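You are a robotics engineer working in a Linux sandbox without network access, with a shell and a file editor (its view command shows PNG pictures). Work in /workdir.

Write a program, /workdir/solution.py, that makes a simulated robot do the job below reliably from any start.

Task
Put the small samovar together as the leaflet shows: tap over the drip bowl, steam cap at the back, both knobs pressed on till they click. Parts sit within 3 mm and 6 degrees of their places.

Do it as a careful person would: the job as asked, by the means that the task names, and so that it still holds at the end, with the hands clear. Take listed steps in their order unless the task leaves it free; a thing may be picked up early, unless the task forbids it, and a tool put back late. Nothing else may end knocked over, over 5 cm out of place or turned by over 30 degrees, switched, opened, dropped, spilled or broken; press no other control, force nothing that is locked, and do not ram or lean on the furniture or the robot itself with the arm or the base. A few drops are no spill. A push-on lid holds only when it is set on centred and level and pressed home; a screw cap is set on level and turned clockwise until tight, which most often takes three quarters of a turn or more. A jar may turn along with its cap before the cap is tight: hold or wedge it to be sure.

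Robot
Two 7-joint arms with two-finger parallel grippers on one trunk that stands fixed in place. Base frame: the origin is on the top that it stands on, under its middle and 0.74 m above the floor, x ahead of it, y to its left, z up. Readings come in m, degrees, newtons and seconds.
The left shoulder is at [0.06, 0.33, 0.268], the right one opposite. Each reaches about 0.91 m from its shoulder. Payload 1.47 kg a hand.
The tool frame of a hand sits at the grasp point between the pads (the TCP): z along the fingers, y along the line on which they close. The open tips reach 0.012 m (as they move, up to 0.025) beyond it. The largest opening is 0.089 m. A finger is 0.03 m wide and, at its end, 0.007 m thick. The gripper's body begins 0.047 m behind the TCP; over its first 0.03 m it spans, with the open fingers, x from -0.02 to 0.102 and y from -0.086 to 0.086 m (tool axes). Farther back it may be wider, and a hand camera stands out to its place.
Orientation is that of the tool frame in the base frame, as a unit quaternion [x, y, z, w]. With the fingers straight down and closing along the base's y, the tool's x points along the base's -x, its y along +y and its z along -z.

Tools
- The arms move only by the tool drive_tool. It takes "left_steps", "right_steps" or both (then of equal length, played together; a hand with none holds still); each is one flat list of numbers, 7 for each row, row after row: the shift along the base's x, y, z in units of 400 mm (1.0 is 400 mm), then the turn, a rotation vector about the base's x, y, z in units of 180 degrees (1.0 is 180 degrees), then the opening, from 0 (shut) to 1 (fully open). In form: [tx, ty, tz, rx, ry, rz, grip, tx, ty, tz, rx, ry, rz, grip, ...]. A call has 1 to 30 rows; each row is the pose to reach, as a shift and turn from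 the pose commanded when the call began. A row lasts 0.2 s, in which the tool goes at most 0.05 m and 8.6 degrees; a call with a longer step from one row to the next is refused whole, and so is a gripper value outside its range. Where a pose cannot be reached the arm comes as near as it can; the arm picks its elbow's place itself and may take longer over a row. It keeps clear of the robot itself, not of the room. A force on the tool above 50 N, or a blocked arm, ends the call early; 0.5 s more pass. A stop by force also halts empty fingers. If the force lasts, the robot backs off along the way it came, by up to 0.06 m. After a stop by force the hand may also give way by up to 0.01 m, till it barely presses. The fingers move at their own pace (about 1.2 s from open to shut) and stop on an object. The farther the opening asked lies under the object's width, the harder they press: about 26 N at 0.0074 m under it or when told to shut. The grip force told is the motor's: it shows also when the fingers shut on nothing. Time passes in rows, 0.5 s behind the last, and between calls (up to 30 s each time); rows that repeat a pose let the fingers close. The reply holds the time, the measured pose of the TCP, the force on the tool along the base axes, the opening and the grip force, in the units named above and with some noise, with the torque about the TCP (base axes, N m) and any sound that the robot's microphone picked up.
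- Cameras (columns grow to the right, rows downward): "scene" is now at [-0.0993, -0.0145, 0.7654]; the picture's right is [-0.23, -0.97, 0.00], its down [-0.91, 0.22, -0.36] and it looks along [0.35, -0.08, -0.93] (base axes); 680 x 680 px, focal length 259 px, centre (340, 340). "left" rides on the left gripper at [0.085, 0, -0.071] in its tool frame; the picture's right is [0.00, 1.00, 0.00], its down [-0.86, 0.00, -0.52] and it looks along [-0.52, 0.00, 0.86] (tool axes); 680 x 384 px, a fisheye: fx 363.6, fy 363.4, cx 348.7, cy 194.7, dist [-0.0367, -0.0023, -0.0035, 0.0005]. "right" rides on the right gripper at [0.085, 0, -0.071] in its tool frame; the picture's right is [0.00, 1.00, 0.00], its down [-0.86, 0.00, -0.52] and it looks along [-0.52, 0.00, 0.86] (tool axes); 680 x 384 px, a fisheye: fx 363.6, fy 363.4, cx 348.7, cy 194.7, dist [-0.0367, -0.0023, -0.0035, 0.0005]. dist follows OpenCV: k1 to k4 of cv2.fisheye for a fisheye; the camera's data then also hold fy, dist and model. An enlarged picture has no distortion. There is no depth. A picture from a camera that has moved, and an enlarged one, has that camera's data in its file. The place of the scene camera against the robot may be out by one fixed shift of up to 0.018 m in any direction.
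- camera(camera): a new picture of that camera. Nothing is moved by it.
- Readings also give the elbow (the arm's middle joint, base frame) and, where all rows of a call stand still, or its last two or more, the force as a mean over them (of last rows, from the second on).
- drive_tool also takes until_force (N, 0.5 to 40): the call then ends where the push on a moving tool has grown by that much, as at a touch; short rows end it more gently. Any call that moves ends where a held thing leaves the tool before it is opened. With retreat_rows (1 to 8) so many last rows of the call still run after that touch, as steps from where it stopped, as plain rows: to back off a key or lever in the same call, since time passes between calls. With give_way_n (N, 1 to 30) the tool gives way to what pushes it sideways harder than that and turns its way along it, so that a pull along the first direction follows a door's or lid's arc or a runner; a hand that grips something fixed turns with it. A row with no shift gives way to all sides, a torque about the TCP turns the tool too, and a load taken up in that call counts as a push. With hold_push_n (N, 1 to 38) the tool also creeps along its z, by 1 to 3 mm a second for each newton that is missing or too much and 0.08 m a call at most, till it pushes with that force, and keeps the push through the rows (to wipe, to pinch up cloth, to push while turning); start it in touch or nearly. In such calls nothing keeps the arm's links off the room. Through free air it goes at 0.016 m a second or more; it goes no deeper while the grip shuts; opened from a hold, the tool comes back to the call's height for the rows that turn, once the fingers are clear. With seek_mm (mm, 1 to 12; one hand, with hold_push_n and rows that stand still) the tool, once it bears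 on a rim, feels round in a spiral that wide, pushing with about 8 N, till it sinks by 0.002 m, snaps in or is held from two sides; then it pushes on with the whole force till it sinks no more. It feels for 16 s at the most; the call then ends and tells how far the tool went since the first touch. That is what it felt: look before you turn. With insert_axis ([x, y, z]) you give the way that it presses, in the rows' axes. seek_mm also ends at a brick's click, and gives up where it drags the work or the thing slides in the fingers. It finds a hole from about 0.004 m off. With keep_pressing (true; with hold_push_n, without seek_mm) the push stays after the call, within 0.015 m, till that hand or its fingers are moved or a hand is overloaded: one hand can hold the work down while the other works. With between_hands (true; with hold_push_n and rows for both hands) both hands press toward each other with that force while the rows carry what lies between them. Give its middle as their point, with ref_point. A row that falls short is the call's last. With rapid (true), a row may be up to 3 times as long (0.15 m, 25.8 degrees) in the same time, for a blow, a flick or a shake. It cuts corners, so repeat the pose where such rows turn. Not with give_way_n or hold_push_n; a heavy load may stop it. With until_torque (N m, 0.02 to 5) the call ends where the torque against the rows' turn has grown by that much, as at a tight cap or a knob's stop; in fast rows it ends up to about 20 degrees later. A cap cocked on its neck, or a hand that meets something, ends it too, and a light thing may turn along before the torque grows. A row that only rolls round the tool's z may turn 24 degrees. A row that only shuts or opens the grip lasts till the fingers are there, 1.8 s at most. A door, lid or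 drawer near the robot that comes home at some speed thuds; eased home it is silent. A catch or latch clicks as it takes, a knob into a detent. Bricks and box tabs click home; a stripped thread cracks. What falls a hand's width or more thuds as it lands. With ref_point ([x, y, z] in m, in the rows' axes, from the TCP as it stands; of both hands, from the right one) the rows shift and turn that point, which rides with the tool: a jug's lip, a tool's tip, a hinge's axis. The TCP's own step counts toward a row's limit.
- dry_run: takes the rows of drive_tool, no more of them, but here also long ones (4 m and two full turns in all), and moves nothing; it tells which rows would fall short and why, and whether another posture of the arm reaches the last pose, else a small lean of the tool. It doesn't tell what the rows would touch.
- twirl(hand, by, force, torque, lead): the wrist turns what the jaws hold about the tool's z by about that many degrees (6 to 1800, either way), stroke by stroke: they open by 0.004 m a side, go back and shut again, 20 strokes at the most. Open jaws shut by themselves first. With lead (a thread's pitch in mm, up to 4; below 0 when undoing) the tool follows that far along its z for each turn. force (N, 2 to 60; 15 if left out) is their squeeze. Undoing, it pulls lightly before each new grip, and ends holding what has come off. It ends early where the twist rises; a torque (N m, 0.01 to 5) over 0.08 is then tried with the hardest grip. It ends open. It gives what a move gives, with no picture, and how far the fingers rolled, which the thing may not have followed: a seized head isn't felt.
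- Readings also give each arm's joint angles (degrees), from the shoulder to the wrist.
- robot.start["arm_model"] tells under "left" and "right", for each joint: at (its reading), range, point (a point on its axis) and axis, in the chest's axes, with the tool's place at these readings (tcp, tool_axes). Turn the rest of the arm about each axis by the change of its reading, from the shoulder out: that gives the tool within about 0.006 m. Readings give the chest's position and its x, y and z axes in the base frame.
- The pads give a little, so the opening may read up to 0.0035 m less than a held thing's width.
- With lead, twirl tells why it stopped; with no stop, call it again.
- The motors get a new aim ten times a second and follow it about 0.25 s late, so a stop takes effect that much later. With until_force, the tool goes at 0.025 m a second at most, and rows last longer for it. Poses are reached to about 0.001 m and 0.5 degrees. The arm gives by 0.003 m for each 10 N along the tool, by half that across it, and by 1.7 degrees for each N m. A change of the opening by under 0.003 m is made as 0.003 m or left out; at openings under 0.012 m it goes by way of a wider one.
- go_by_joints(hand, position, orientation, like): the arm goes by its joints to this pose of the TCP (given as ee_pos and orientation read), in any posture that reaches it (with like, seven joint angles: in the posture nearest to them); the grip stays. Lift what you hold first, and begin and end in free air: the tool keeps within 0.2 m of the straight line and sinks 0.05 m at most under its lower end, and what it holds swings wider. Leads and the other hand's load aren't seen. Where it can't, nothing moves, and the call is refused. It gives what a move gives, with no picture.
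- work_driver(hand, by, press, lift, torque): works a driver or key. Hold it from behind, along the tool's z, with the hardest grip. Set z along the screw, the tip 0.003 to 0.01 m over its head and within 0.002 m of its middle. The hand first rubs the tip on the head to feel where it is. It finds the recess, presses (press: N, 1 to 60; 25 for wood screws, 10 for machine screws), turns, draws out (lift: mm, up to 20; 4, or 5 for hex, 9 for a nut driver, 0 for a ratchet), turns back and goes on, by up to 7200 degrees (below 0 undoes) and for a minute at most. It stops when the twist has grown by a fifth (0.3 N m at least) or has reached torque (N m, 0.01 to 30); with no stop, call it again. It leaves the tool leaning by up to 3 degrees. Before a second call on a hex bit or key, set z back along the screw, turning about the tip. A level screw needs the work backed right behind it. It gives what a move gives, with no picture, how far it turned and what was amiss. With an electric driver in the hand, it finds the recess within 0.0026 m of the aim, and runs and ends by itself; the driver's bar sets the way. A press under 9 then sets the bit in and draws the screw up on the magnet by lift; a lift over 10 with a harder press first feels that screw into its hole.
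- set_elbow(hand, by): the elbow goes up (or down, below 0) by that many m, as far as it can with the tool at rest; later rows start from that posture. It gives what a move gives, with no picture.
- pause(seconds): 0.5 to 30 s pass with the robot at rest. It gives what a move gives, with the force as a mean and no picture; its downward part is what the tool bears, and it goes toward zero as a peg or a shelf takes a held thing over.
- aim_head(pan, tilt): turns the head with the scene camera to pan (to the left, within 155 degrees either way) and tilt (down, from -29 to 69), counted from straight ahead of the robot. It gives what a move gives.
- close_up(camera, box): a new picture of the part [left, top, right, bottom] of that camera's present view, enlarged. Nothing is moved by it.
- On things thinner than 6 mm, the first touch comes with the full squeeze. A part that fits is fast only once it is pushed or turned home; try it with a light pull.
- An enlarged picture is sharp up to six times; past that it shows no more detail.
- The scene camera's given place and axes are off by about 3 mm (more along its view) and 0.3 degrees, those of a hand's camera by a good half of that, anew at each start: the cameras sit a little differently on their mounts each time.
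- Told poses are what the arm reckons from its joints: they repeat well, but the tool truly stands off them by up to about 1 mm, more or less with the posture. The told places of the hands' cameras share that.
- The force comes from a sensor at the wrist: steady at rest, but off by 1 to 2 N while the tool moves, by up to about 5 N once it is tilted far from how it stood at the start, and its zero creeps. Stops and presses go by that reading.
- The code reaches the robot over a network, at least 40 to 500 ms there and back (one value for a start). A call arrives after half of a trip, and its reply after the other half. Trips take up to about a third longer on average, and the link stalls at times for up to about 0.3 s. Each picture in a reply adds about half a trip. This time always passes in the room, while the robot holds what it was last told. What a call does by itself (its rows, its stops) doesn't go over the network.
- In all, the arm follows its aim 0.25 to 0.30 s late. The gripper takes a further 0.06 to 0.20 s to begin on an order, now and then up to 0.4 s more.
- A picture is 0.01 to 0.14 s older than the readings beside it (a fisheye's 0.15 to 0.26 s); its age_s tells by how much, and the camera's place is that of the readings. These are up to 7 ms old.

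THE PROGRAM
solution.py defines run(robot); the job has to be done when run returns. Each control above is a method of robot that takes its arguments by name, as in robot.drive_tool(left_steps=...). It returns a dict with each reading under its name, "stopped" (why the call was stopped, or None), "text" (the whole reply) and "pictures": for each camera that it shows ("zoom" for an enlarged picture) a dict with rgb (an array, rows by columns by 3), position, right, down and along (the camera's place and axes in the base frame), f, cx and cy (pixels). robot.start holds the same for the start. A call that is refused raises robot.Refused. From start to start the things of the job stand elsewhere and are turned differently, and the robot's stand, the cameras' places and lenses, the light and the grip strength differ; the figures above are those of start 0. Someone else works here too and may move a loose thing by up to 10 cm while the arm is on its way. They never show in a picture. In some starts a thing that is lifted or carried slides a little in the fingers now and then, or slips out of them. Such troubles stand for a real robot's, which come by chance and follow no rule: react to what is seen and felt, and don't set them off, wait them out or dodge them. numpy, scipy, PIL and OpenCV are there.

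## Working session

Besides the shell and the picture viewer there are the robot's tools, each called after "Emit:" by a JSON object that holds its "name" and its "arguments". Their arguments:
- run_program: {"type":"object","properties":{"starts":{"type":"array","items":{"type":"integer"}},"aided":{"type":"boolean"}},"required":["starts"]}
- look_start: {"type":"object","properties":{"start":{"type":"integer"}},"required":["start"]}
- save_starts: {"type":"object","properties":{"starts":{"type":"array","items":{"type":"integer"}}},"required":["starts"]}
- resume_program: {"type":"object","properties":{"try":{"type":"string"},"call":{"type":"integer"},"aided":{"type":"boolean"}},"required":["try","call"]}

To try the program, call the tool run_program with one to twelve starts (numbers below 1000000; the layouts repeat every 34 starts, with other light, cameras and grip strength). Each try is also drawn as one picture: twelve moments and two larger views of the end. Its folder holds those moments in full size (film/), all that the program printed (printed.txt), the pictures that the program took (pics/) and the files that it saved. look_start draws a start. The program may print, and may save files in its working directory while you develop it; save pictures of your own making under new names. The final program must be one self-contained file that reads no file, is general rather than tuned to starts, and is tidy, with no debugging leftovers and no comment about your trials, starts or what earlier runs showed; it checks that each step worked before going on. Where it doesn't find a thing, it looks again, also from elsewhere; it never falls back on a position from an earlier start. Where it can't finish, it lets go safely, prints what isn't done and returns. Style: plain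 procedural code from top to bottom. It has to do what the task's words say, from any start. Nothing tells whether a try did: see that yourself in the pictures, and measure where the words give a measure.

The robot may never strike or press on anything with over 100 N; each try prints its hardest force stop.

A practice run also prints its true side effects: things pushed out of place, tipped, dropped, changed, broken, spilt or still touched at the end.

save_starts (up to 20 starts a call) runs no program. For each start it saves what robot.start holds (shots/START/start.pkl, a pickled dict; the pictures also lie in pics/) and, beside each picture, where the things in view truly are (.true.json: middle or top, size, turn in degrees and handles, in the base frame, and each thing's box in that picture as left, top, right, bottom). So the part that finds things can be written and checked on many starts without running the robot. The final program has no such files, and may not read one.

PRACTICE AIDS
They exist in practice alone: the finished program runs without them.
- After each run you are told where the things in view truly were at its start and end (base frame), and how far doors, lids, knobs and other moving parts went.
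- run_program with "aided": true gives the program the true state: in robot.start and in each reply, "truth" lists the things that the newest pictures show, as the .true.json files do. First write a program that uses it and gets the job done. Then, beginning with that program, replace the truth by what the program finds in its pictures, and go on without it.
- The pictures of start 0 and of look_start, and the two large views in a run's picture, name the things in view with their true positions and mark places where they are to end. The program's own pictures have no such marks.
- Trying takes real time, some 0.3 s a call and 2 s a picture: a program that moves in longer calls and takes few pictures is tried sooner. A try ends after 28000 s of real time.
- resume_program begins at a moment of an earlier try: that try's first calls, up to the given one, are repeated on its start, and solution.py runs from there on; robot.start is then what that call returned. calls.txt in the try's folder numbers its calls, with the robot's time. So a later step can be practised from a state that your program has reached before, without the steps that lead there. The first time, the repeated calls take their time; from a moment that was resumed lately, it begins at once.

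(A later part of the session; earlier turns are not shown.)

```bash
cd /workdir && ls . src dev runs && wc -l src/*
```

```text
.:
build.py
dev
pics
runs
shots
solution.py
src
start0
tab.py

dev:
__pycache__
ba.pkl
ba.py
ba_show.py
base.py
col.npy
col.py
data.py
kin.py
lib.py
off.py
ortho.py
parts_tpl.py
refs.pkl
sheet.py
t1.py
t2.py
t3.py
t4.py
t5.py
t6.py
t7.py
t8.py
truths.pkl
vs.py
x_dbg.py
x_small.py
x_survey.py
x_views.py

runs:
002_start1
003_start0
004_start0
005_start16
006_start16
007_start11
007_start16
008_start11
008_start15
009_start11
009_start5
010_start0
010_start18
011_start1
011_start10
011_start12
011_start13
011_start17
011_start2
011_start3
011_start4
011_start6
011_start7
011_start8
011_start9
012_start2
013_start2
014_start2

src:
a_geom.py
b_shapes.py
c_parts.py
d_fit.py
e_find.py
f_arm.py
g_move.py
h_look.py
i_plan.py
j_scene.py
k_work.py
   96 src/a_geom.py
  160 src/b_shapes.py
   71 src/c_parts.py
  141 src/d_fit.py
  223 src/e_find.py
  238 src/f_arm.py
  101 src/g_move.py
  154 src/h_look.py
  215 src/i_plan.py
  142 src/j_scene.py
  225 src/k_work.py
 1766 total
```

```bash
cd /workdir && cat src/a_geom.py src/b_shapes.py src/c_parts.py
```

```text
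"""Puts the small samovar together as its leaflet shows.

Every part has a measured shape model. The models are fitted to the pictures of the hand
cameras, grasps and arm paths are planned against them, and each part is set in by touch.
Lengths are in metres and angles in degrees unless a name says otherwise. A pose is a 4 x 4
matrix. A part's own z is its axis, with z = 0 at its underside; the tap points along its -y.
"""
import numpy as np
import cv2
from scipy.spatial import ConvexHull, cKDTree
from scipy.spatial.transform import Rotation

MM = 0.001
UP = np.array([0.0, 0.0, 1.0])
HANDS = ('left', 'right')
RNG = np.random.default_rng(1)


# ---------------------------------------------------------------- geometry

def unit(v):
    v = np.asarray(v, float)
    return v / (np.linalg.norm(v, axis=-1, keepdims=True) + 1e-12)


def norm(v):
    return np.linalg.norm(v, axis=-1)


def rot(vector):
    """Rotation matrices of rotation vectors in radians."""
    return Rotation.from_rotvec(np.asarray(vector, float)).as_matrix()


def rotvec(matrix):
    return Rotation.from_matrix(matrix).as_rotvec()


def about(axis, degrees):
    return rot(np.radians(np.asarray(degrees, float))[..., None] * np.asarray(axis, float))


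def pose(place=(0, 0, 0), turn=np.eye(3)):
    place, turn = np.asarray(place, float), np.asarray(turn, float)
    out = np.zeros(np.broadcast_shapes(place.shape[:-1], turn.shape[:-2]) + (4, 4))
    out[..., :3, :3], out[..., :3, 3], out[..., 3, 3] = turn, place, 1
    return out


def inv(p):
    return np.linalg.inv(p)


def carry(p, points):
    """Points (n, 3) taken into the frame or frames p."""
    return np.asarray(points, float) @ np.swapaxes(p[..., :3, :3], -1, -2) + p[..., None, :3, 3]


def spot(p, point):
    return p[..., :3, :3] @ np.asarray(point, float) + p[..., :3, 3]


def shifted(p, by):
    return pose(p[..., :3, 3] + by, p[..., :3, :3])


def angle(a, b):
    return np.degrees(np.arccos(np.clip(np.sum(unit(a) * unit(b), -1), -1, 1)))


def turn_between(a, b):
    return np.degrees(norm(rotvec(a[..., :3, :3] @ np.swapaxes(b[..., :3, :3], -1, -2))))


def swing(a, b):
    """The smallest rotation that takes direction a to direction b."""
    a, b = unit(a), unit(b)
    return rot(unit(np.cross(a, b + [1e-7, 2e-7, 0])) * np.radians(angle(a, b))[..., None])


def heading(p):
    return np.degrees(np.arctan2(p[1, 0] - p[0, 1], p[0, 0] + p[1, 1]))


def wrap(degrees, period=360):
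    return (degrees + period / 2) % period - period / 2


def sphere_points(count):
    i = np.arange(count) + 0.5
    z, a = 1 - 2 * i / count, i * np.pi * (3 - 5 ** 0.5)
    return np.stack([np.sqrt(1 - z * z) * np.cos(a), np.sqrt(1 - z * z) * np.sin(a), z], 1)


def grid(*ranges):
    return np.stack(np.meshgrid(*ranges, indexing='ij'), -1).reshape(-1, len(ranges))
# ---------------------------------------------------------------- shapes (given in mm)

BRASS, COPPER, BLACK, OTHER, BOARD, PAPER = range(6)


def lathe(stuff, profile, at=(0, 0, 0), axis=UP):
    """A turned piece; its (radius, height) outline runs out along the bottom and then up.

    stuff is given once, or for each stretch of the outline.
    """
    return dict(stuff=np.broadcast_to(stuff, len(profile) - 1), profile=np.array(profile) * MM,
                frame=pose(np.array(at) * MM, swing(UP, axis)))


def rod(stuff, a, b, radius):
    d = np.subtract(b, a)
    return lathe(stuff, [(0, 0), (radius, 0), (radius, norm(d)), (0, norm(d))], a, d)


def block(stuff, corners):
    """A convex piece."""
    return dict(stuff=stuff, corners=np.array(corners, float) * MM)


def box(stuff, xs, ys, zs):
    return block(stuff, grid(xs, ys, zs))


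def disc_points(radius, y, heights):
    return [(radius * np.cos(a), y + radius * np.sin(a), z) for z in heights
            for a in np.linspace(0, 2 * np.pi, 36, endpoint=False)]


def plate(half, round_off, top, length, ys):
    """Corners of a finger's plate, which ends top short of the tip."""
    return [(s * x, y, -z) for s in (-1, 1) for y in ys
            for x, z in ((half, length), (half, top + round_off), (half - round_off, top))]


def lathe_edges(piece, step):
    """Rows of point, tangent and the two face normals along a turned piece's rims."""
    profile, frame = piece['profile'], piece['frame']
    side = unit(np.diff(profile, axis=0))[:, ::-1] * [1, -1]
    closed = np.allclose(profile[0], profile[-1])
    rows = []
    for i in range(0 if closed else 1, len(profile) - 1):
        r, z = profile[i]
        a = np.linspace(0, 2 * np.pi, max(16, int(2 * np.pi * r / step)), endpoint=False)
        out = np.stack([np.cos(a), np.sin(a), 0 * a], 1)
        normals = [out * n[0] + UP * n[1] for n in (side[i - 1], side[i])]
        rows.append(np.stack([out * r + UP * z, np.cross(UP, out)] + normals, 1))
    rows = np.concatenate(rows) @ frame[:3, :3].T
    rows[:, 0] += frame[:3, 3]
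    return rows


def block_edges(hull, step):
    rows = []
    for i, near in enumerate(hull.neighbors):
        for j in near[near > i]:
            normals = hull.equations[[i, j], :3]
            if angle(*normals) > 1:
                a, b = hull.points[np.intersect1d(hull.simplices[i], hull.simplices[j])]
                count = max(1, round(norm(b - a) / step))
                rows += [[a + (b - a) * (k + 0.5) / count, unit(b - a), *normals]
                         for k in range(count)]
    return np.array(rows)


def piece_skin(piece, step):
    """Points that cover a piece's surface about one step apart."""
    points = []
    if 'profile' in piece:
        for p, q in zip(piece['profile'], piece['profile'][1:]):
            for r, z in np.linspace(p, q, int(norm(q - p) / step) + 2):
                a = np.linspace(0, 2 * np.pi, int(2 * np.pi * r / step) + 2)[1:]
                points.append(np.stack([r * np.cos(a), r * np.sin(a), z + 0 * a], 1))
        return carry(piece['frame'], np.concatenate(points))
    for a, b, c in piece['corners'][ConvexHull(piece['corners']).simplices]:
        w = grid(*[np.linspace(0, 1, int(norm(d) / step * 1.5) + 2) for d in (b - a, c - a)])
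        points.append(a + w[w.sum(1) < 1.001] @ [b - a, c - a])
    return np.concatenate(points)


def make_shape(pieces, step=1.0, skin_step=2.5):
    """Everything that fitting and planning need of a thing made of pieces."""
    cones, blocks, edges = [], [], []
    for piece in pieces:
        if 'profile' in piece:
            frame, profile = piece['frame'], piece['profile']
            for (r0, z0), (r1, z1), stuff in zip(profile, profile[1:], piece['stuff']):
                rise = z1 - z0 if abs(z1 - z0) > 2e-5 else 2e-5
                cones.append([*spot(frame, [0, 0, z0]), *frame[:3, 2], r0, r1 - r0, rise, stuff])
            edges.append(lathe_edges(piece, step * MM))
        else:
            hull = ConvexHull(piece['corners'])
            blocks.append((np.unique(hull.equations.round(7), axis=0), piece['stuff']))
            edges.append(block_edges(hull, step * MM))
    skin = np.concatenate([piece_skin(piece, skin_step * MM) for piece in pieces])
    skin = skin[np.unique(np.round(skin / (0.6 * skin_step * MM)), axis=0, return_index=True)[1]]
    middle = np.array([0, 0, (skin[:, 2].min() + skin[:, 2].max()) / 2])
    radius = norm(skin - middle).max()
    cells = np.unique(np.floor((skin - middle) / (radius / 3.5)), axis=0, return_inverse=True)[1].ravel()
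    groups = [skin[cells == k] for k in range(cells.max() + 1)]
    balls = np.array([[*g.mean(0), norm(g - g.mean(0)).max()] for g in groups])
    return dict(pieces=pieces, cones=np.array(cones).reshape(-1, 10), blocks=blocks,
                edges=np.concatenate(edges), step=step * MM, skin=skin, middle=middle,
                hull=skin[ConvexHull(skin).vertices], radius=radius, balls=balls)


def cast(shape, start, way):
    """How far rays go till they meet a shape (inf if never), and what stuff they meet."""
    start, way = np.broadcast_arrays(start, way)
    far, stuff = np.full(len(start), np.inf), np.full(len(start), OTHER)
    cones = shape['cones']
    if len(cones):
        base, axis, (r0, flare, rise) = cones[:, :3], cones[:, 3:6], cones[:, 6:9].T
        z, dz = start @ axis.T - np.sum(base * axis, 1), way @ axis.T
        pp = np.sum(start ** 2, 1)[:, None] - 2 * start @ base.T + np.sum(base ** 2, 1)
        pw = np.sum(start * way, 1)[:, None] - way @ base.T
        r, dr = r0 + flare / rise * z, flare / rise * dz
        a, b, c = 1 - dz * dz - dr * dr + 1e-12, pw - z * dz - r * dr, pp - z * z - r * r
        root = b * b - a * c
        for sign in (-1, 1):
            t = (sign * np.sqrt(np.abs(root)) - b) / a
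            share = (z + t * dz) / rise
            t = np.where((root > 0) & (t > 0) & (share >= 0) & (share <= 1), t, np.inf)
            stuff = np.where(t.min(1) < far, cones[t.argmin(1), 9].astype(int), stuff)
            far = np.minimum(far, t.min(1))
    for planes, kind in shape['blocks']:
        slope = way @ planes[:, :3].T + 1e-12
        t = -(start @ planes[:, :3].T + planes[:, 3]) / slope
        enter = np.maximum(np.where(slope < 0, t, -np.inf).max(1), 0)
        hit = (enter < np.where(slope > 0, t, np.inf).min(1)) & (enter < far)
        far, stuff = np.where(hit, enter, far), np.where(hit, kind, stuff)
    return far, stuff


def outline(shape, eye):
    """Points and tangents of the edges of a shape that show from the eye, in its own frame."""
    point, tangent, n1, n2 = shape['edges'].transpose(1, 0, 2)
    face1, face2 = (np.sum(n * (eye - point), 1) > 0 for n in (n1, n2))
    keep = (face1 != face2) | (face1 & (np.sum(n1 * n2, 1) < 0.75))
    rows = [np.stack([point, tangent, unit(n1 + n2)], 1)[keep]]
    for *frame, r0, flare, rise, _ in shape['cones']:
        base, axis = np.array(frame[:3]), np.array(frame[3:])
        height = (eye - base) @ axis
        out = eye - base - height * axis
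        cos = (r0 + flare / rise * height) / (norm(out) + 1e-9)
        if abs(cos) < 1 and rise > 0.3 * shape['step']:
            count = max(1, round(np.hypot(flare, rise) / shape['step']))
            share = (np.arange(count)[:, None] + 0.5) / count
            for sign in (-1, 1):
                way = unit(out) * cos + sign * np.cross(axis, unit(out)) * np.sqrt(1 - cos * cos)
                line = way * flare + axis * rise
                rows.append(np.stack(np.broadcast_arrays(
                    base + way * r0 + share * line, unit(line), unit(way * rise - axis * flare)), 1))
    point, tangent, normal = np.concatenate(rows).transpose(1, 0, 2)
    free = np.isinf(cast(shape, point + 0.15 * MM * normal, unit(eye - point))[0])
    return point[free], tangent[free]
TAP, BOWL_AT, STUD = 84, 96, 43
KEYED = {'foot': 360, 'tank': 360, 'cover': 360, 'plug': 180}
PIECES = {
    'foot': [
        block(BRASS, disc_points(70.6, 0, (1.6, 7.6)) + disc_points(32.6, -BOWL_AT, (1.6, 7.6))),
        lathe(BRASS, [(51, 7.6), (49.8, 7.6), (49.8, 11.6), (31.2, 18.3), (31.2, 52.5), (33, 60),
                      (26.9, 60), (26.9, 34.3), (0, 34.3)]),
        lathe(BRASS, [(23, 7.6), (21.4, 7.6), (21.4, 11), (18.6, 11), (18.6, 7.6), (17, 7.6)],
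              (0, -BOWL_AT, 0))],
    'grate': [
        lathe(BLACK, [(0, 0), (24.7, 0), (24.7, 4.85), (3.9, 4.85), (3.9, 20), (7.4, 21.85),
                      (7.4, 31.6), (6.85, 33.5), (0, 33.5)])],
    'bowl': [
        lathe(COPPER, [(0, 0), (17.7, 0), (17.5, 7), (25.6, 15.2), (27.8, 29.2), (26.6, 30.2),
                       (24, 17), (15.4, 3.5), (0, 3.5)])],
    'tank': [
        lathe([BRASS] * 9 + [OTHER] * 3 + [COPPER] * 3,
              [(17, 0), (24.5, 0), (26, 1.5), (26, 11), (36, 11), (52.3, 31.2), (57.9, 55), (58.1, 83),
               (55, 112), (50.75, 112), (53, 65), (49, 32.2), (19.45, 32.2), (19.45, 160),
               (17.5, 160), (17, 0)]),
        lathe(BRASS, [(0, 23), (3.9, 23), (9.1, 32), (10, 54.1), (6.05, 54.1), (6.05, 33), (0, 33)],
              (0, -TAP, 0)),
        rod(BRASS, (0, -56, 38.2), (0, -75, 38.2), 5),
        rod(BRASS, (0, -93, 37), (0, -101, 34.5), 3.35),
        rod(BRASS, (0, -101, 34.5), (0, -101.9, 16.3), 3.35)]
    + [rod(OTHER, (s * 75.95, -14, 97.1), (s * 75.95, 14, 97.1), 5.55) for s in (-1, 1)]
    + [rod(BRASS, (s * a, y, p), (s * b, y, q), 2.2) for s in (-1, 1) for y in (-16, 16)
       for a, p, b, q in ((57, 81, 73.4, 86), (73.4, 86, 75.5, 100))],
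    'plug': [
        lathe(BRASS, [(0, 0), (3.8, 0), (4.9, 1.5), (4.9, 20.5), (7.9, 20.5), (7.9, 23.45), (4, 26),
                      (0, 26)]),
        block(BRASS, [(s * x, y, z) for s in (-1, 1) for y in (-2.27, 2.27)
                      for x, z in ((3.8, 24.7), (13.4, 37.6), (9.9, 47.9), (0, 54))])],
    'cover': [
        lathe(BRASS, [(21.1, 0), (48.5, 0), (50, 1.5), (50, 6.2), (56.9, 6.2), (56.9, 9.25),
                      (29.7, 9.25), (27, 13), (27, 28.3), (21.1, 28.3), (21.1, 0)]),
        lathe(COPPER, [(4.9, 9), (4.9, 20), (3.75, 21.25), (0, 21.25)], (0, STUD, 0))]
    + [lathe(BRASS, [(2.95, 9), (2.95, 19.2), (1.9, 20.25), (0, 20.25)], (s * STUD, 0, 0))
       for s in (-1, 1)],
    'cap': [
        lathe(COPPER, [(0, 12), (5.3, 12), (5.3, 1), (6.25, 0), (8.9, 0), (8.9, 15.6), (2.9, 20),
                       (3.5, 22.7), (3, 23.7), (0, 23.7)])],
    'knob': [
        lathe(BLACK, [(0, 11), (3.2, 11), (3.2, 0.8), (4, 0), (6.95, 0), (7.4, 9.9), (9.55, 13.55),
                      (9, 22.4), (5, 24.8), (0, 25)])],
    'crown': [
        lathe(BRASS, [(20.8, 0), (26, 0), (24.7, 13.2), (26.5, 30.2), (29.55, 39.8), (26.95, 39.8),
                      (23.45, 28), (21.7, 12.8), (20.8, 12.8), (20.8, 0)])],
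    'damper': [
        lathe([COPPER] * 7 + [BLACK] * 5,
              [(0, 0), (14.5, 0), (15.6, 1), (15.6, 8.1), (19.85, 8.1), (19.85, 10.1), (3.95, 15.1),
               (3.95, 23.7), (5.3, 23.7), (8.85, 26.9), (8.85, 37.85), (7.15, 39.9), (0, 39.9)])],
    'tank board': [
        box(BOARD, (-130, 130), (-150, 150), (0, 9)),
        lathe(BOARD, [(35, 9), (35, 22), (28, 22), (28, 9)], (0, 65, 0))],
    'parts board': [
        box(BOARD, (-130, 130), (-150, 150), (0, 9)),
        lathe(BOARD, [(13, 9), (13, 30), (6, 30), (6, 9)], (90, 100, 0))],
    'leaflet': [
        block(PAPER, [(x, y + d, z) for x in (-210, 210) for d in (0, 4)
                      for y, z in ((-96.5, 0), (28, 265))]),
        box(PAPER, (-210, 210), (-94, 96.5), (0, 3))],
    'finger': [
        block(OTHER, plate(14.6, 1.9, 1.1, 38, (0, 1.8))),
        block(OTHER, plate(15.95, 2.15, 0.5, 40, (1.8, 6.9))),
        box(OTHER, (-8.1, 8.1), (6.9, 13.7), (-40, -11.9))],
}
EDGE_STEP = {'foot': 3.0, 'tank': 2.5, 'cover': 2.0, 'bowl': 1.5, 'crown': 1.5, 'grate': 1.2,
             'tank board': 4.0, 'parts board': 4.0, 'leaflet': 7.0}
SHAPES = {kind: make_shape(pieces, EDGE_STEP.get(kind, 0.8), 7.0 if kind == 'leaflet' else 2.5)
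          for kind, pieces in PIECES.items()}
```

```bash
cd /workdir && cat src/f_arm.py src/g_move.py src/h_look.py
```

```text
# ---------------------------------------------------------------- arm and hand models

OPEN = 0.0888
DOWN = about([1, 0, 0], 180)
CAMERA = pose([0.085, 0, -0.071], about([0, 1, 0], -31.1) @ about(UP, 90))
POLE = np.array([[0, 0, 0, 0.068]] + [[-0.03, 0, z, 0.06] for z in np.arange(0.03, 0.85, 0.05)])


def tip_reach(gap):
    """How far the finger tips stand beyond the TCP; they swing on 55 mm links."""
    return np.sqrt(0.055 ** 2 - (gap / 2 - 0.0089) ** 2) - 0.0295


def hand_balls(gap):
    """Balls (x, y, z, radius) that fill the hand, in the tool frame."""
    y, z = gap / 2 / MM, tip_reach(gap) / MM
    finger = [(x, y + 3.5, z - d, 3.7) for x in (-12, -6, 0, 6, 12)
              for d in (3.6, 9, 15, 21, 28, 35)]
    finger += [(x, y + 8.7, z - d, 5.2) for x in (-3, 3) for d in (15, 22, 29, 36)]
    finger += [(x, y + 8 + k * (12 - y), z - 45 + k * (-10 - z), 8.5)
               for x in (-7, 7) for k in (0, 0.33, 0.66)]
    finger += [(0, y + 20, z - 56, 10), (0, y + 30, z - 64, 9), (0, 0.7 * y + 47, -40 - 0.6 * y, 10),
               (0, 0.4 * y + 44, -78, 10)]
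    half = finger + [(x, w, -61, 16) for x in (-6, 13) for w in (0, 19, 37)]
    half += [(2, w, -86, 29) for w in (0, 26)] + [(0, 17, -118, 36), (0, 10, -145, 40),
                                                  (0, 46, -163, 12)]
    rest = [(0, 0, -178, 40), (91, 0, -81, 20), (45, 0, -114, 9), (58, 0, -106, 9), (70, 0, -98, 9)]
    return np.array(half + [(x, -w, h, r) for x, w, h, r in half if w] + rest) * MM


def read_arm(start, hand):
    model, axes = start['arm_model'][hand], np.array(start['chest axes']).T
    points = np.array(model['point'] + [model['tcp']]) @ axes.T + start['chest position']
    axis = unit(np.array(model['axis']) @ axes.T)
    cross = np.cross(np.eye(3), axis[:, None])
    return dict(at=np.array(model['at']), limits=np.array(model['range']).T, points=points,
                axis=axis, cross=cross,
                tool=Rotation.from_matrix(axes @ np.array(model['tool_axes']).T).as_matrix())


def forward(hand, joints):
    """For rows of joint angles: the joints' places and axes and the tool's pose."""
    arm = STATE[hand]['arm']
    a = np.radians(joints - arm['at'])[..., None, None]
    turns = np.eye(3) + np.sin(a) * arm['cross'] + (1 - np.cos(a)) * (arm['cross'] @ arm['cross'])
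    turn, places, axes = np.eye(3), [np.tile(arm['points'][0], (len(joints), 1))], []
    for j in range(7):
        turn = turn @ turns[:, j]
        axes.append(turn @ arm['axis'][j])
        places.append(places[-1] + turn @ (arm['points'][j + 1] - arm['points'][j]))
    return np.stack(places[:7], 1), np.stack(axes, 1), pose(places[7], turn @ arm['tool'])


def solve_joints(hand, joints, goal, rounds=25):
    """The least change of each row of joints that reaches goal, and whether it does."""
    low, high = STATE[hand]['arm']['limits'] + [[3], [-3]]
    for i in range(rounds + 1):
        places, axes, tool = forward(hand, joints)
        miss = np.hstack([goal[..., :3, 3] - tool[:, :3, 3],
                          0.2 * rotvec(goal[..., :3, :3] @ tool[:, :3, :3].transpose(0, 2, 1))])
        if i == rounds or norm(miss).max() < 0.1 * MM:
            return joints, norm(miss) < 0.5 * MM
        slope = np.concatenate([np.cross(axes, tool[:, None, :3, 3] - places), 0.2 * axes], 2)
        for _ in range(2):
            gram = slope.transpose(0, 2, 1) @ slope + 5e-5 * np.eye(6)
            step = np.degrees(slope @ np.linalg.solve(gram, miss[..., None]))[..., 0]
            slope = slope * ~((joints <= low) & (step < 0) | (joints >= high) & (step > 0))[..., None]
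        step *= np.minimum(1, 30 / (np.abs(step).max(1, keepdims=True) + 1e-9))
        joints = np.clip(joints + step, low, high)


def arm_balls(hand, joints):
    """Balls round the links (0 to 4 the upper arm, then forearm and wrist), and the tool's pose."""
    places, axes, tool = forward(hand, joints)
    shoulder, upper, elbow, wrist, flange = places[:, [1, 2, 3, 4, 6]].transpose(1, 0, 2)
    bend = wrist - axes[:, 4] * np.sum((wrist - elbow) * axes[:, 4], 1, keepdims=True) * 0.75
    back = flange - 0.1 * tool[:, :3, 2]
    balls = [(shoulder + k * (upper - shoulder), 0.065) for k in (0.25, 0.5, 0.75, 1)]
    balls += [(elbow, 0.075), ((elbow + bend) / 2, 0.065)]
    balls += [(bend + k * (wrist - bend), 0.055) for k in (0, 0.2, 0.4, 0.6, 0.8)]
    balls += [(wrist, 0.062), ((wrist + back) / 2, 0.052), (back, 0.05), ((back + flange) / 2, 0.042)]
    return np.stack([np.c_[p, np.full(len(p), r)] for p, r in balls], 1), tool


def column_balls(hand):
    x, y, _ = STATE[hand]['arm']['points'][0]
    return np.array([[x, y, z, 0.052 if 0 < z < 0.18 else 0.066] for z in np.arange(0, 0.28, 0.03)])


def place_balls(tool, balls):
    middles = carry(tool, balls[:, :3])
    return np.concatenate([middles, np.broadcast_to(balls[:, 3:], middles.shape[:-1] + (1,))], -1)


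def ball_gap(a, b):
    """The least gap between each row of balls a and the balls b."""
    square = (np.sum(a[..., :3] ** 2, -1)[..., None] + np.sum(b[..., :3] ** 2, -1)[..., None, :]
              - 2 * a[..., :3] @ np.swapaxes(b[..., :3], -1, -2))
    return ((np.sqrt(np.abs(square)) - b[..., None, :, 3]).min(-1) - a[..., 3]).min(-1)


def room_gap(room, balls, far=0.04):
    """The least gap, up to far, between each row of balls and the table or the room's points."""
    gap = np.minimum(balls[..., 2] - balls[..., 3], far)
    for low, high in ((0, 0.012), (0.012, 1)):
        some = (balls[..., 3] >= low) & (balls[..., 3] < high)
        if some.any():
            bound = far + balls[some][:, 3].max()
            near = room.query(balls[some][:, :3], distance_upper_bound=bound)[0]
            gap[some] = np.minimum(gap[some], near - balls[some][:, 3])
    return gap.min(-1)


def body_gap(hand, joints, room, load):
    """The arm's least gap to the room and to the robot, and the tool's pose; load is in the hand."""
    links, tool = arm_balls(hand, joints)
    grip = place_balls(tool, load[load[:, 3] > 0.0095])
    other = other_hand(hand)
    other_links, other_tool = arm_balls(other, STATE[other]['stand'][None])
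    other_grip = place_balls(other_tool[0], hand_balls(OPEN))
    others = np.vstack([other_links[0], other_grip[other_grip[:, 3] > 0.008], column_balls(other), POLE])
    front = np.concatenate([links[:, 9:], grip, place_balls(tool, load[load[:, 3] <= 0.0095][::6])], 1)
    gaps = [room_gap(room, links), ball_gap(np.concatenate([links[:, :9], front], 1), others) - 0.01,
            ball_gap(front, column_balls(hand)) + 0.004, ball_gap(front[:, 2:], links[:, :3]) + 0.012,
            np.min([links[..., 0] + 0.3, 0.95 - np.abs(links[..., 1])], (0, 2))]
    return np.min(gaps, 0), tool


def other_hand(hand):
    return HANDS[hand == 'left']


def between(a, b, length=0.01, degrees=4):
    """Poses on the straight way from a to b, b included."""
    spin = rotvec(b[:3, :3] @ a[:3, :3].T)
    shift = b[:3, 3] - a[:3, 3]
    count = int(max(norm(shift) / length, np.degrees(norm(spin)) / degrees)) + 1
    share = np.arange(1, count + 1)[:, None] / count
    return pose(a[:3, 3] + share * shift, rot(share * spin) @ a[:3, :3])


def posture_cost(hand, joints):
    low, high = STATE[hand]['arm']['limits']
    slack = np.minimum(joints - low, high - joints)
    return (np.sum(np.maximum(0, 1 - slack / 22) ** 2, 1) * 2
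            + 3 * np.maximum(0, 1 - np.abs(joints[:, 5]) / 35) ** 2
            + np.abs(joints[:, [2, 4]]).sum(1) / 300 + 0.7 * (joints[:, 5] < 0)
            + 0.5 * np.maximum(0, 1 - joints[:, 3] / 35))


def reach_cost(hand, tools):
    """A rough cost of reaching tool poses, inf where the wrist would be out of range."""
    wrist = tools[:, :3, 3] - 0.3 * tools[:, :3, 2] - STATE[hand]['arm']['points'][1]
    far, inward = norm(wrist), np.maximum(0, -np.sum(tools[:, :2, 2] * unit(wrist[:, :2]), 1))
    cost = inward + 8 * np.maximum(0, far - 0.6) + 8 * np.maximum(0, 0.25 - far)
    body = place_balls(tools, np.array([[0, 0, -0.09, 0.03], [0, 0, -0.2, 0.04], [0.09, 0, -0.08, 0.02]]))
    clear = ball_gap(body, np.vstack([column_balls('left'), column_balls('right'), POLE])) > 0
    return np.where((far < 0.74) & (far > 0.12) & clear, cost, np.inf)


def find_posture(hand, stations, room, load, near=None):
    """Joints at the first of the stations from which the tool goes straight through the others.

    Returns the joints and their cost, or None.
    """
    near = joints_now(hand) if near is None else near
    low, high = STATE[hand]['arm']['limits']
    seeds = RNG.uniform(low, high, (50, 7)) * RNG.choice([0.1, 0.4, 1], (50, 1))
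    seeds[:, 3], seeds[:36, 5] = RNG.uniform(60, 170, 50), RNG.uniform(20, 120, 36)
    seeds[:, 6] = RNG.uniform(low[6], high[6], 50)
    joints, good = solve_joints(hand, np.vstack([near, seeds]), stations[-1], 20)
    joints, cost = joints[good], np.zeros(good.sum())
    way = [stations[-1]] + [p for a, b in zip(stations[::-1], stations[-2::-1])
                            for p in between(a, b, 0.03, 12)]
    for goal in way:
        if not len(joints):
            return None
        moved, good = solve_joints(hand, joints, goal, 8)
        gap = body_gap(hand, moved, room, load)[0]
        good &= (gap > 0.008) & (np.abs(moved - joints).max(1) < 25)
        cost = np.maximum(cost, posture_cost(hand, moved) + 30 * np.maximum(0, 0.03 - gap))
        joints, cost = moved[good], cost[good]
    if not len(joints):
        return None
    best = np.argmin(cost + norm(joints - near) / 250)
    return joints[best], cost[best]


def find_path(hand, goal, room, load, lean=180):
    """A clear way through joint space to goal: two trees grown toward each other, then shortened."""
    start = joints_now(hand)
    low, high = STATE[hand]['arm']['limits'] + [[4], [-4]]
    ends = np.array([start, goal])
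    end_gap, end_tool = body_gap(hand, ends, room, load)
    load_gap = room_gap(room, place_balls(end_tool, load))
    lean = max(lean, angle(end_tool[:, :3, 2], -UP).max() + 5)

    def clear_share(a, b):
        count = int(np.abs(b - a).max() / 2.5) + 2
        joints = np.linspace(a, b, count)
        gap, tool = body_gap(hand, joints, room, load)
        away = norm(joints[:, None] - ends)
        good = gap > np.minimum(0.012, (end_gap - 0.002 + away * 2e-4).min(1))
        good &= room_gap(room, place_balls(tool, load)) > np.minimum(
            0.03, (load_gap - 0.003 + away * 6e-4).min(1))
        good &= angle(tool[:, :3, 2], -UP) < lean
        return 1.0 if good.all() else max(np.argmin(good) - 2, 0) / (count - 1)

    trees, path = [[[start]], [[goal]]], [start, goal] if clear_share(start, goal) == 1 else None
    for i in range(1200):
        if path:
            break
        grown, rest = trees[i % 2], trees[1 - i % 2]
        aim = grown[RNG.integers(len(grown))][-1]
        if RNG.random() < 0.4:
            higher = shifted(forward(hand, aim[None])[2][0], RNG.normal([0, 0, 0.1], 0.06))
            aim = solve_joints(hand, aim[None], higher, 6)[0][0]
        else:
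            aim = np.clip(aim + RNG.random() * (rest[0][0] - aim) + RNG.normal(0, 30, 7), low, high)
        for tree in (grown, rest):
            branch = min(tree, key=lambda b: norm(b[-1] - aim))
            share = clear_share(branch[-1], aim)
            if share == 0:
                break
            aim = branch[-1] + share * (aim - branch[-1])
            tree.append(branch + [aim])
            if tree is rest and share == 1:
                path = trees[0][-1] + trees[1][-1][-2::-1]
    for _ in range(40 if path and len(path) > 2 else 0):
        i, j = np.sort(RNG.choice(len(path) - 1, 2, replace=False))
        a, b = (path[k] + RNG.choice([0, 1, RNG.random()]) * (path[k + 1] - path[k]) for k in (i, j))
        shorter = path[:i + 1] + [a, b] + path[j + 1:]
        shorter = [q for q, r in zip(shorter, shorter[1:]) if norm(q - r) > 1e-6] + [goal]
        if len(shorter) <= max(len(path), 4) and clear_share(a, b) == 1:
            path = shorter
        if len(path) <= 2:
            break
    return path
# ---------------------------------------------------------------- moving the robot

STATE = {}


class Trouble(Exception):
    """A step went wrong in a way that calls for a fresh look and another go."""


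def begin(robot):
    STATE.clear()
    STATE.update(robot=robot, reply=robot.start, things=[], active=None)
    for hand in HANDS:
        STATE[hand] = dict(arm=read_arm(robot.start, hand), stand=joints_now(hand), grip=1.0,
                           held=None, mount=np.eye(4), calibrated=False, wood=None)


def others_than(*these):
    return [thing for thing in STATE['things'] if all(thing is not one for one in these)]


def room_of(things):
    points = np.vstack([carry(p, shape['skin']) for shape, p in solids(things)])
    return cKDTree(points, leafsize=32, balanced_tree=False, compact_nodes=False)


def reading(hand, name):
    return np.array(STATE['reply'][f'{hand}_{name}'])


def joints_now(hand):
    return reading(hand, 'joint angles')


def tool_now(hand):
    return pose(reading(hand, 'ee_pos'), Rotation.from_quat(reading(hand, 'orientation')).as_matrix())


def drive(hand, poses, **options):
    """Takes the tool through poses, one a row. Returns why it stopped early, if it did."""
    for first in range(0, len(poses), 30):
        rows, now = np.array(poses[first:first + 30]), poses[first - 1] if first else tool_now(hand)
        steps = np.c_[(rows[:, :3, 3] - now[:3, 3]) / 0.4, rotvec(rows[:, :3, :3] @ now[:3, :3].T) / np.pi,
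                      np.full(len(rows), STATE[hand]['grip'])]
        reply = STATE['robot'].drive_tool(**{hand + '_steps': steps.ravel().tolist()}, **options)
        STATE['reply'] = reply
        if reply['stopped'] or 'out of reach' in reply['text']:
            return reply['stopped'] or 'out of reach'
    return None


def line(hand, goal, length=0.02, rest=0, **options):
    return drive(hand, list(between(tool_now(hand), goal, length, 6)) + [goal] * rest, **options)


def settle(hand, goal):
    """Takes the tool to goal and trims away what it then reads off."""
    for _ in range(3):
        why = line(hand, goal, rest=1)
        if why:
            raise Trouble(f'the {hand} arm was stopped: {why}')
        now = tool_now(hand)
        log('  settle', (now - goal)[:3, 3] * 1000, np.degrees(rotvec(now[:3, :3] @ goal[:3, :3].T)))  #dbg
        if norm(now[:3, 3] - goal[:3, 3]) < 0.25 * MM and turn_between(now, goal) < 0.25:
            break


def set_gap(hand, gap):
    STATE[hand]['grip'] = float(np.clip(gap / OPEN, 0, 1))
    drive(hand, [tool_now(hand)] * 2)


def travel(hand, path):
    """Follows a way through joint space in short stretches; False if one of them is refused."""
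    for a, b in zip(path, path[1:]):
        for joints in np.linspace(a, b, int(np.abs(b - a).max() / 45) + 2)[1:]:
            goal = forward(hand, joints[None])[2][0]
            try:
                STATE['reply'] = STATE['robot'].go_by_joints(
                    hand=hand, position=goal[:3, 3].tolist(), like=joints.tolist(),
                    orientation=Rotation.from_matrix(goal[:3, :3]).as_quat().tolist())
            except STATE['robot'].Refused:
                return False
            if STATE['reply']['stopped']:
                raise Trouble(f"the {hand} arm was stopped: {STATE['reply']['stopped']}")
    return True


def load_balls(hand):
    """Balls round the hand and what it holds, in the tool frame."""
    balls, held = hand_balls(reading(hand, 'width')), STATE[hand]['held']
    if held is None:
        return balls
    return np.vstack([balls, place_balls(held['in hand'], SHAPES[held['kind']]['balls'])])


def camera_pose(place, target, turn):
    """The tool pose that puts the hand's camera at place, facing target, its top toward turn."""
    along = unit(np.subtract(target, place))
    right = unit(np.cross(along, turn))
    return pose(place, np.stack([right, np.cross(along, right), along], 1)) @ inv(CAMERA)
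# ---------------------------------------------------------------- taking pictures

def fingers(tool, gap):
    return [(SHAPES['finger'], tool @ pose([0, s * gap / 2, tip_reach(gap)], about(UP, 90 - 90 * s)))
            for s in (1, -1)]


def robot_balls(hand):
    """Balls round all of the robot that can stand in the way of the hand's camera."""
    other = other_hand(hand)
    own = hand_balls(reading(hand, 'width'))
    own = own[(own[:, 3] > 0.008) & (own[:, 0] < 0.04)]
    return np.vstack([place_balls(tool_now(hand), own), place_balls(tool_now(other), hand_balls(OPEN)),
                      arm_balls(hand, joints_now(hand)[None])[0][0, :-2],
                      arm_balls(other, joints_now(other)[None])[0][0],
                      column_balls(hand), column_balls(other), POLE])


def snap(hand, points=None):
    """A view from the hand's camera, enlarged round the points if any are given."""
    me, tool = STATE[hand], tool_now(hand)
    mend = tool @ me['mount'] @ inv(tool)
    if points is None:
        picture = STATE['robot'].camera(camera=hand)['pictures'][hand]
    else:
        lens = dict(STATE['robot'].start['pictures'][hand], camera=mend @ tool @ CAMERA)
        pixels, size = project(lens, points), np.array(lens['rgb'].shape[1::-1])
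        low, high = np.clip(pixels.min(0) - 8, 0, size), np.clip(pixels.max(0) + 8, 0, size)
        half = np.clip((high - low) / 2, 50, size / 2)
        middle = np.clip((low + high) / 2, half, size - half)
        frame = [int(v) for v in (*(middle - half), *(middle + half))]
        picture = STATE['robot'].close_up(camera=hand, box=frame)['pictures']['zoom']
    if me['held']:
        me['held']['pose'] = tool @ me['held']['in hand']
    view = make_view(picture, mend, fingers(tool, reading(hand, 'width')), robot_balls(hand))
    return view if me['wood'] is None else paint(view, me['wood'])


def round_about(middle, radius):
    return middle + sphere_points(40) * radius


def middle_of(thing):
    return spot(thing['pose'], SHAPES[thing['kind']]['middle'])


def calibrate(hand):
    """Finds how the camera truly sits on the hand from where it sees the hand's own fingers."""
    set_gap(hand, 0.03)
    tool = tool_now(hand)
    pair = fingers(tool, reading(hand, 'width'))
    view = snap(hand, np.vstack([carry(p, shape['hull']) for shape, p in pair]))
    view.update(hides=[], balls=np.zeros((0, 4)))
    eye, along = view['camera'][:3, 3], tool[:3, 2]
    tries = [pose(along * d) for d in np.arange(-12, 13, 4) * MM]
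    fits = [fit([(shape, t @ p) for shape, p in pair], [view], 4 * MM, [3 * MM] * 3 + [0.15] * 3,
                pivot=eye, rounds=4) for t in tries]
    best = np.argmax([found for _, found in fits])
    if fits[best][1] > 0.66:
        STATE[hand]['mount'] = inv(tool) @ inv(fits[best][0] @ tries[best]) @ tool @ STATE[hand]['mount']
    set_gap(hand, OPEN)
    return fits[best][1] > 0.66


def room_for(hand):
    """What a hand has to keep clear of; before the survey, all that could stand on the table."""
    if STATE['things']:
        return room_of(others_than(STATE[hand]['held']))
    across = np.arange(-0.7, 0.7, 0.02)
    return cKDTree(np.vstack([grid(np.arange(0.1, 0.75, 0.02), across, [0.12, 0.19]),
                              grid(np.arange(0.46, 0.75, 0.02), across[10:-10], [0.27])]))


def go_by(hand, joints, room):
    """Takes an arm through free air to these joint angles, once the other is out of its way."""
    if STATE['active'] == other_hand(hand):
        park(other_hand(hand))
    STATE['active'], held = hand, STATE[hand]['held']
    for _ in range(3):
        path = find_path(hand, joints, room, load_balls(hand), 12 if held and held['kind'] == 'tank' else 100)
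        if not path or len(path) > 2: log('path', hand, path and len(path), joints.round())  #dbg
        if not path:
            return False
        if travel(hand, path):
            drive(hand, [tool_now(hand)])
            return True
    return False


def go_to(hand, goals, most=1.6):
    """Takes the tool to the first of the goals that it reaches well."""
    room, load, failures = room_for(hand), load_balls(hand), 0
    for goal in goals:
        if room_gap(room, place_balls(goal, load)) > 0.015 and failures < 3:
            posture = find_posture(hand, [goal], room, load)
            if posture and posture[1] < most:
                if go_by(hand, posture[0], room):
                    return True
                failures += 1
    return False


def park(hand):
    """Takes a hand out to its side, high above everything."""
    side = 1 if hand == 'left' else -1
    STATE['active'] = hand
    done = go_to(hand, [pose([0.12, 0.66 * side, z], about(UP, 80 * side) @ DOWN)
                        for z in (0.36, 0.4, 0.44, 0.48)])
    STATE['active'], STATE[hand]['stand'] = None, joints_now(hand)
    return done


def survey_views(hand, turn=0):
    """Wide views from above of the part of the table that a hand reaches."""
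    me, side = STATE[hand], 1 if hand == 'left' else -1
    column, views = me['arm']['points'][0] * [1, 1, 0], []
    for way, aim in ((-52, 0.3), (-35, 0.6), (0, 0.3), (42, 0.3)):
        out = about(UP, way * side + turn)[:, 0]
        if go_to(hand, [camera_pose(column + (0.36 + d) * out + [0, 0, 0.48 + d], column + aim * out, out)
                        for d in (0, 0.02, 0.04)]):
            me['calibrated'] = me['calibrated'] or calibrate(hand)
            views.append(snap(hand))
    if me['wood'] is None and views:
        me['wood'] = wood_tone(views)
        views = [paint(view, me['wood']) for view in views]
    return views


def watch_poses(hand, points, far, hides, others):
    """Tool poses that show points from above, and from another side than the other views do."""
    middle, held = points.mean(0), STATE[hand]['held']
    yaw, lean, way = grid(np.arange(0, 360, 30), (0, 20, 40), np.arange(0, 360, 45)).T
    yaw, lean, way = (v[(lean > 0) | (way == 0)] for v in (yaw, lean, way))
    turns = about(about(UP, way)[:, :, 0], lean) @ about(UP, yaw) @ DOWN
    tools = pose(middle - turns @ spot(CAMERA, [0, -far * (0.25 if held else 0.07), far]), turns)
    eyes, out = (tools @ CAMERA)[:, :3, 3], middle - STATE[hand]['arm']['points'][0]
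    cost = lean / (2 if held else 20) + angle(turns[:, :, 0], out * [1, 1, 0]) / 150 + reach_cost(hand, tools)
    cost[angle(eyes - middle, UP) > 55] = np.inf
    for view in others:
        cost += np.maximum(0, 40 - angle(middle - eyes, middle - view['camera'][:3, 3])) / 6
    for i in np.flatnonzero(np.isfinite(cost)):
        cost[i] += 6 * hidden(points, eyes[i], hides).mean()
    return tools[np.argsort(cost)[:min(60, np.isfinite(cost).sum())]]


def watch(points, far, hides, zoom=None, count=2):
    """Views of points from different sides, by the hand that is best placed for it."""
    hands = [hand for hand in HANDS if STATE[hand]['held']] or sorted(HANDS, key=lambda hand: abs(
        norm(points.mean(0) - STATE[hand]['arm']['points'][0]) - 0.4) - 0.15 * (hand == STATE['active']))
    views = []
    for hand in hands:
        while len(views) < count and go_to(hand, watch_poses(hand, points, far, hides, views), 2.5):
            views.append(snap(hand, zoom))
    return views
```

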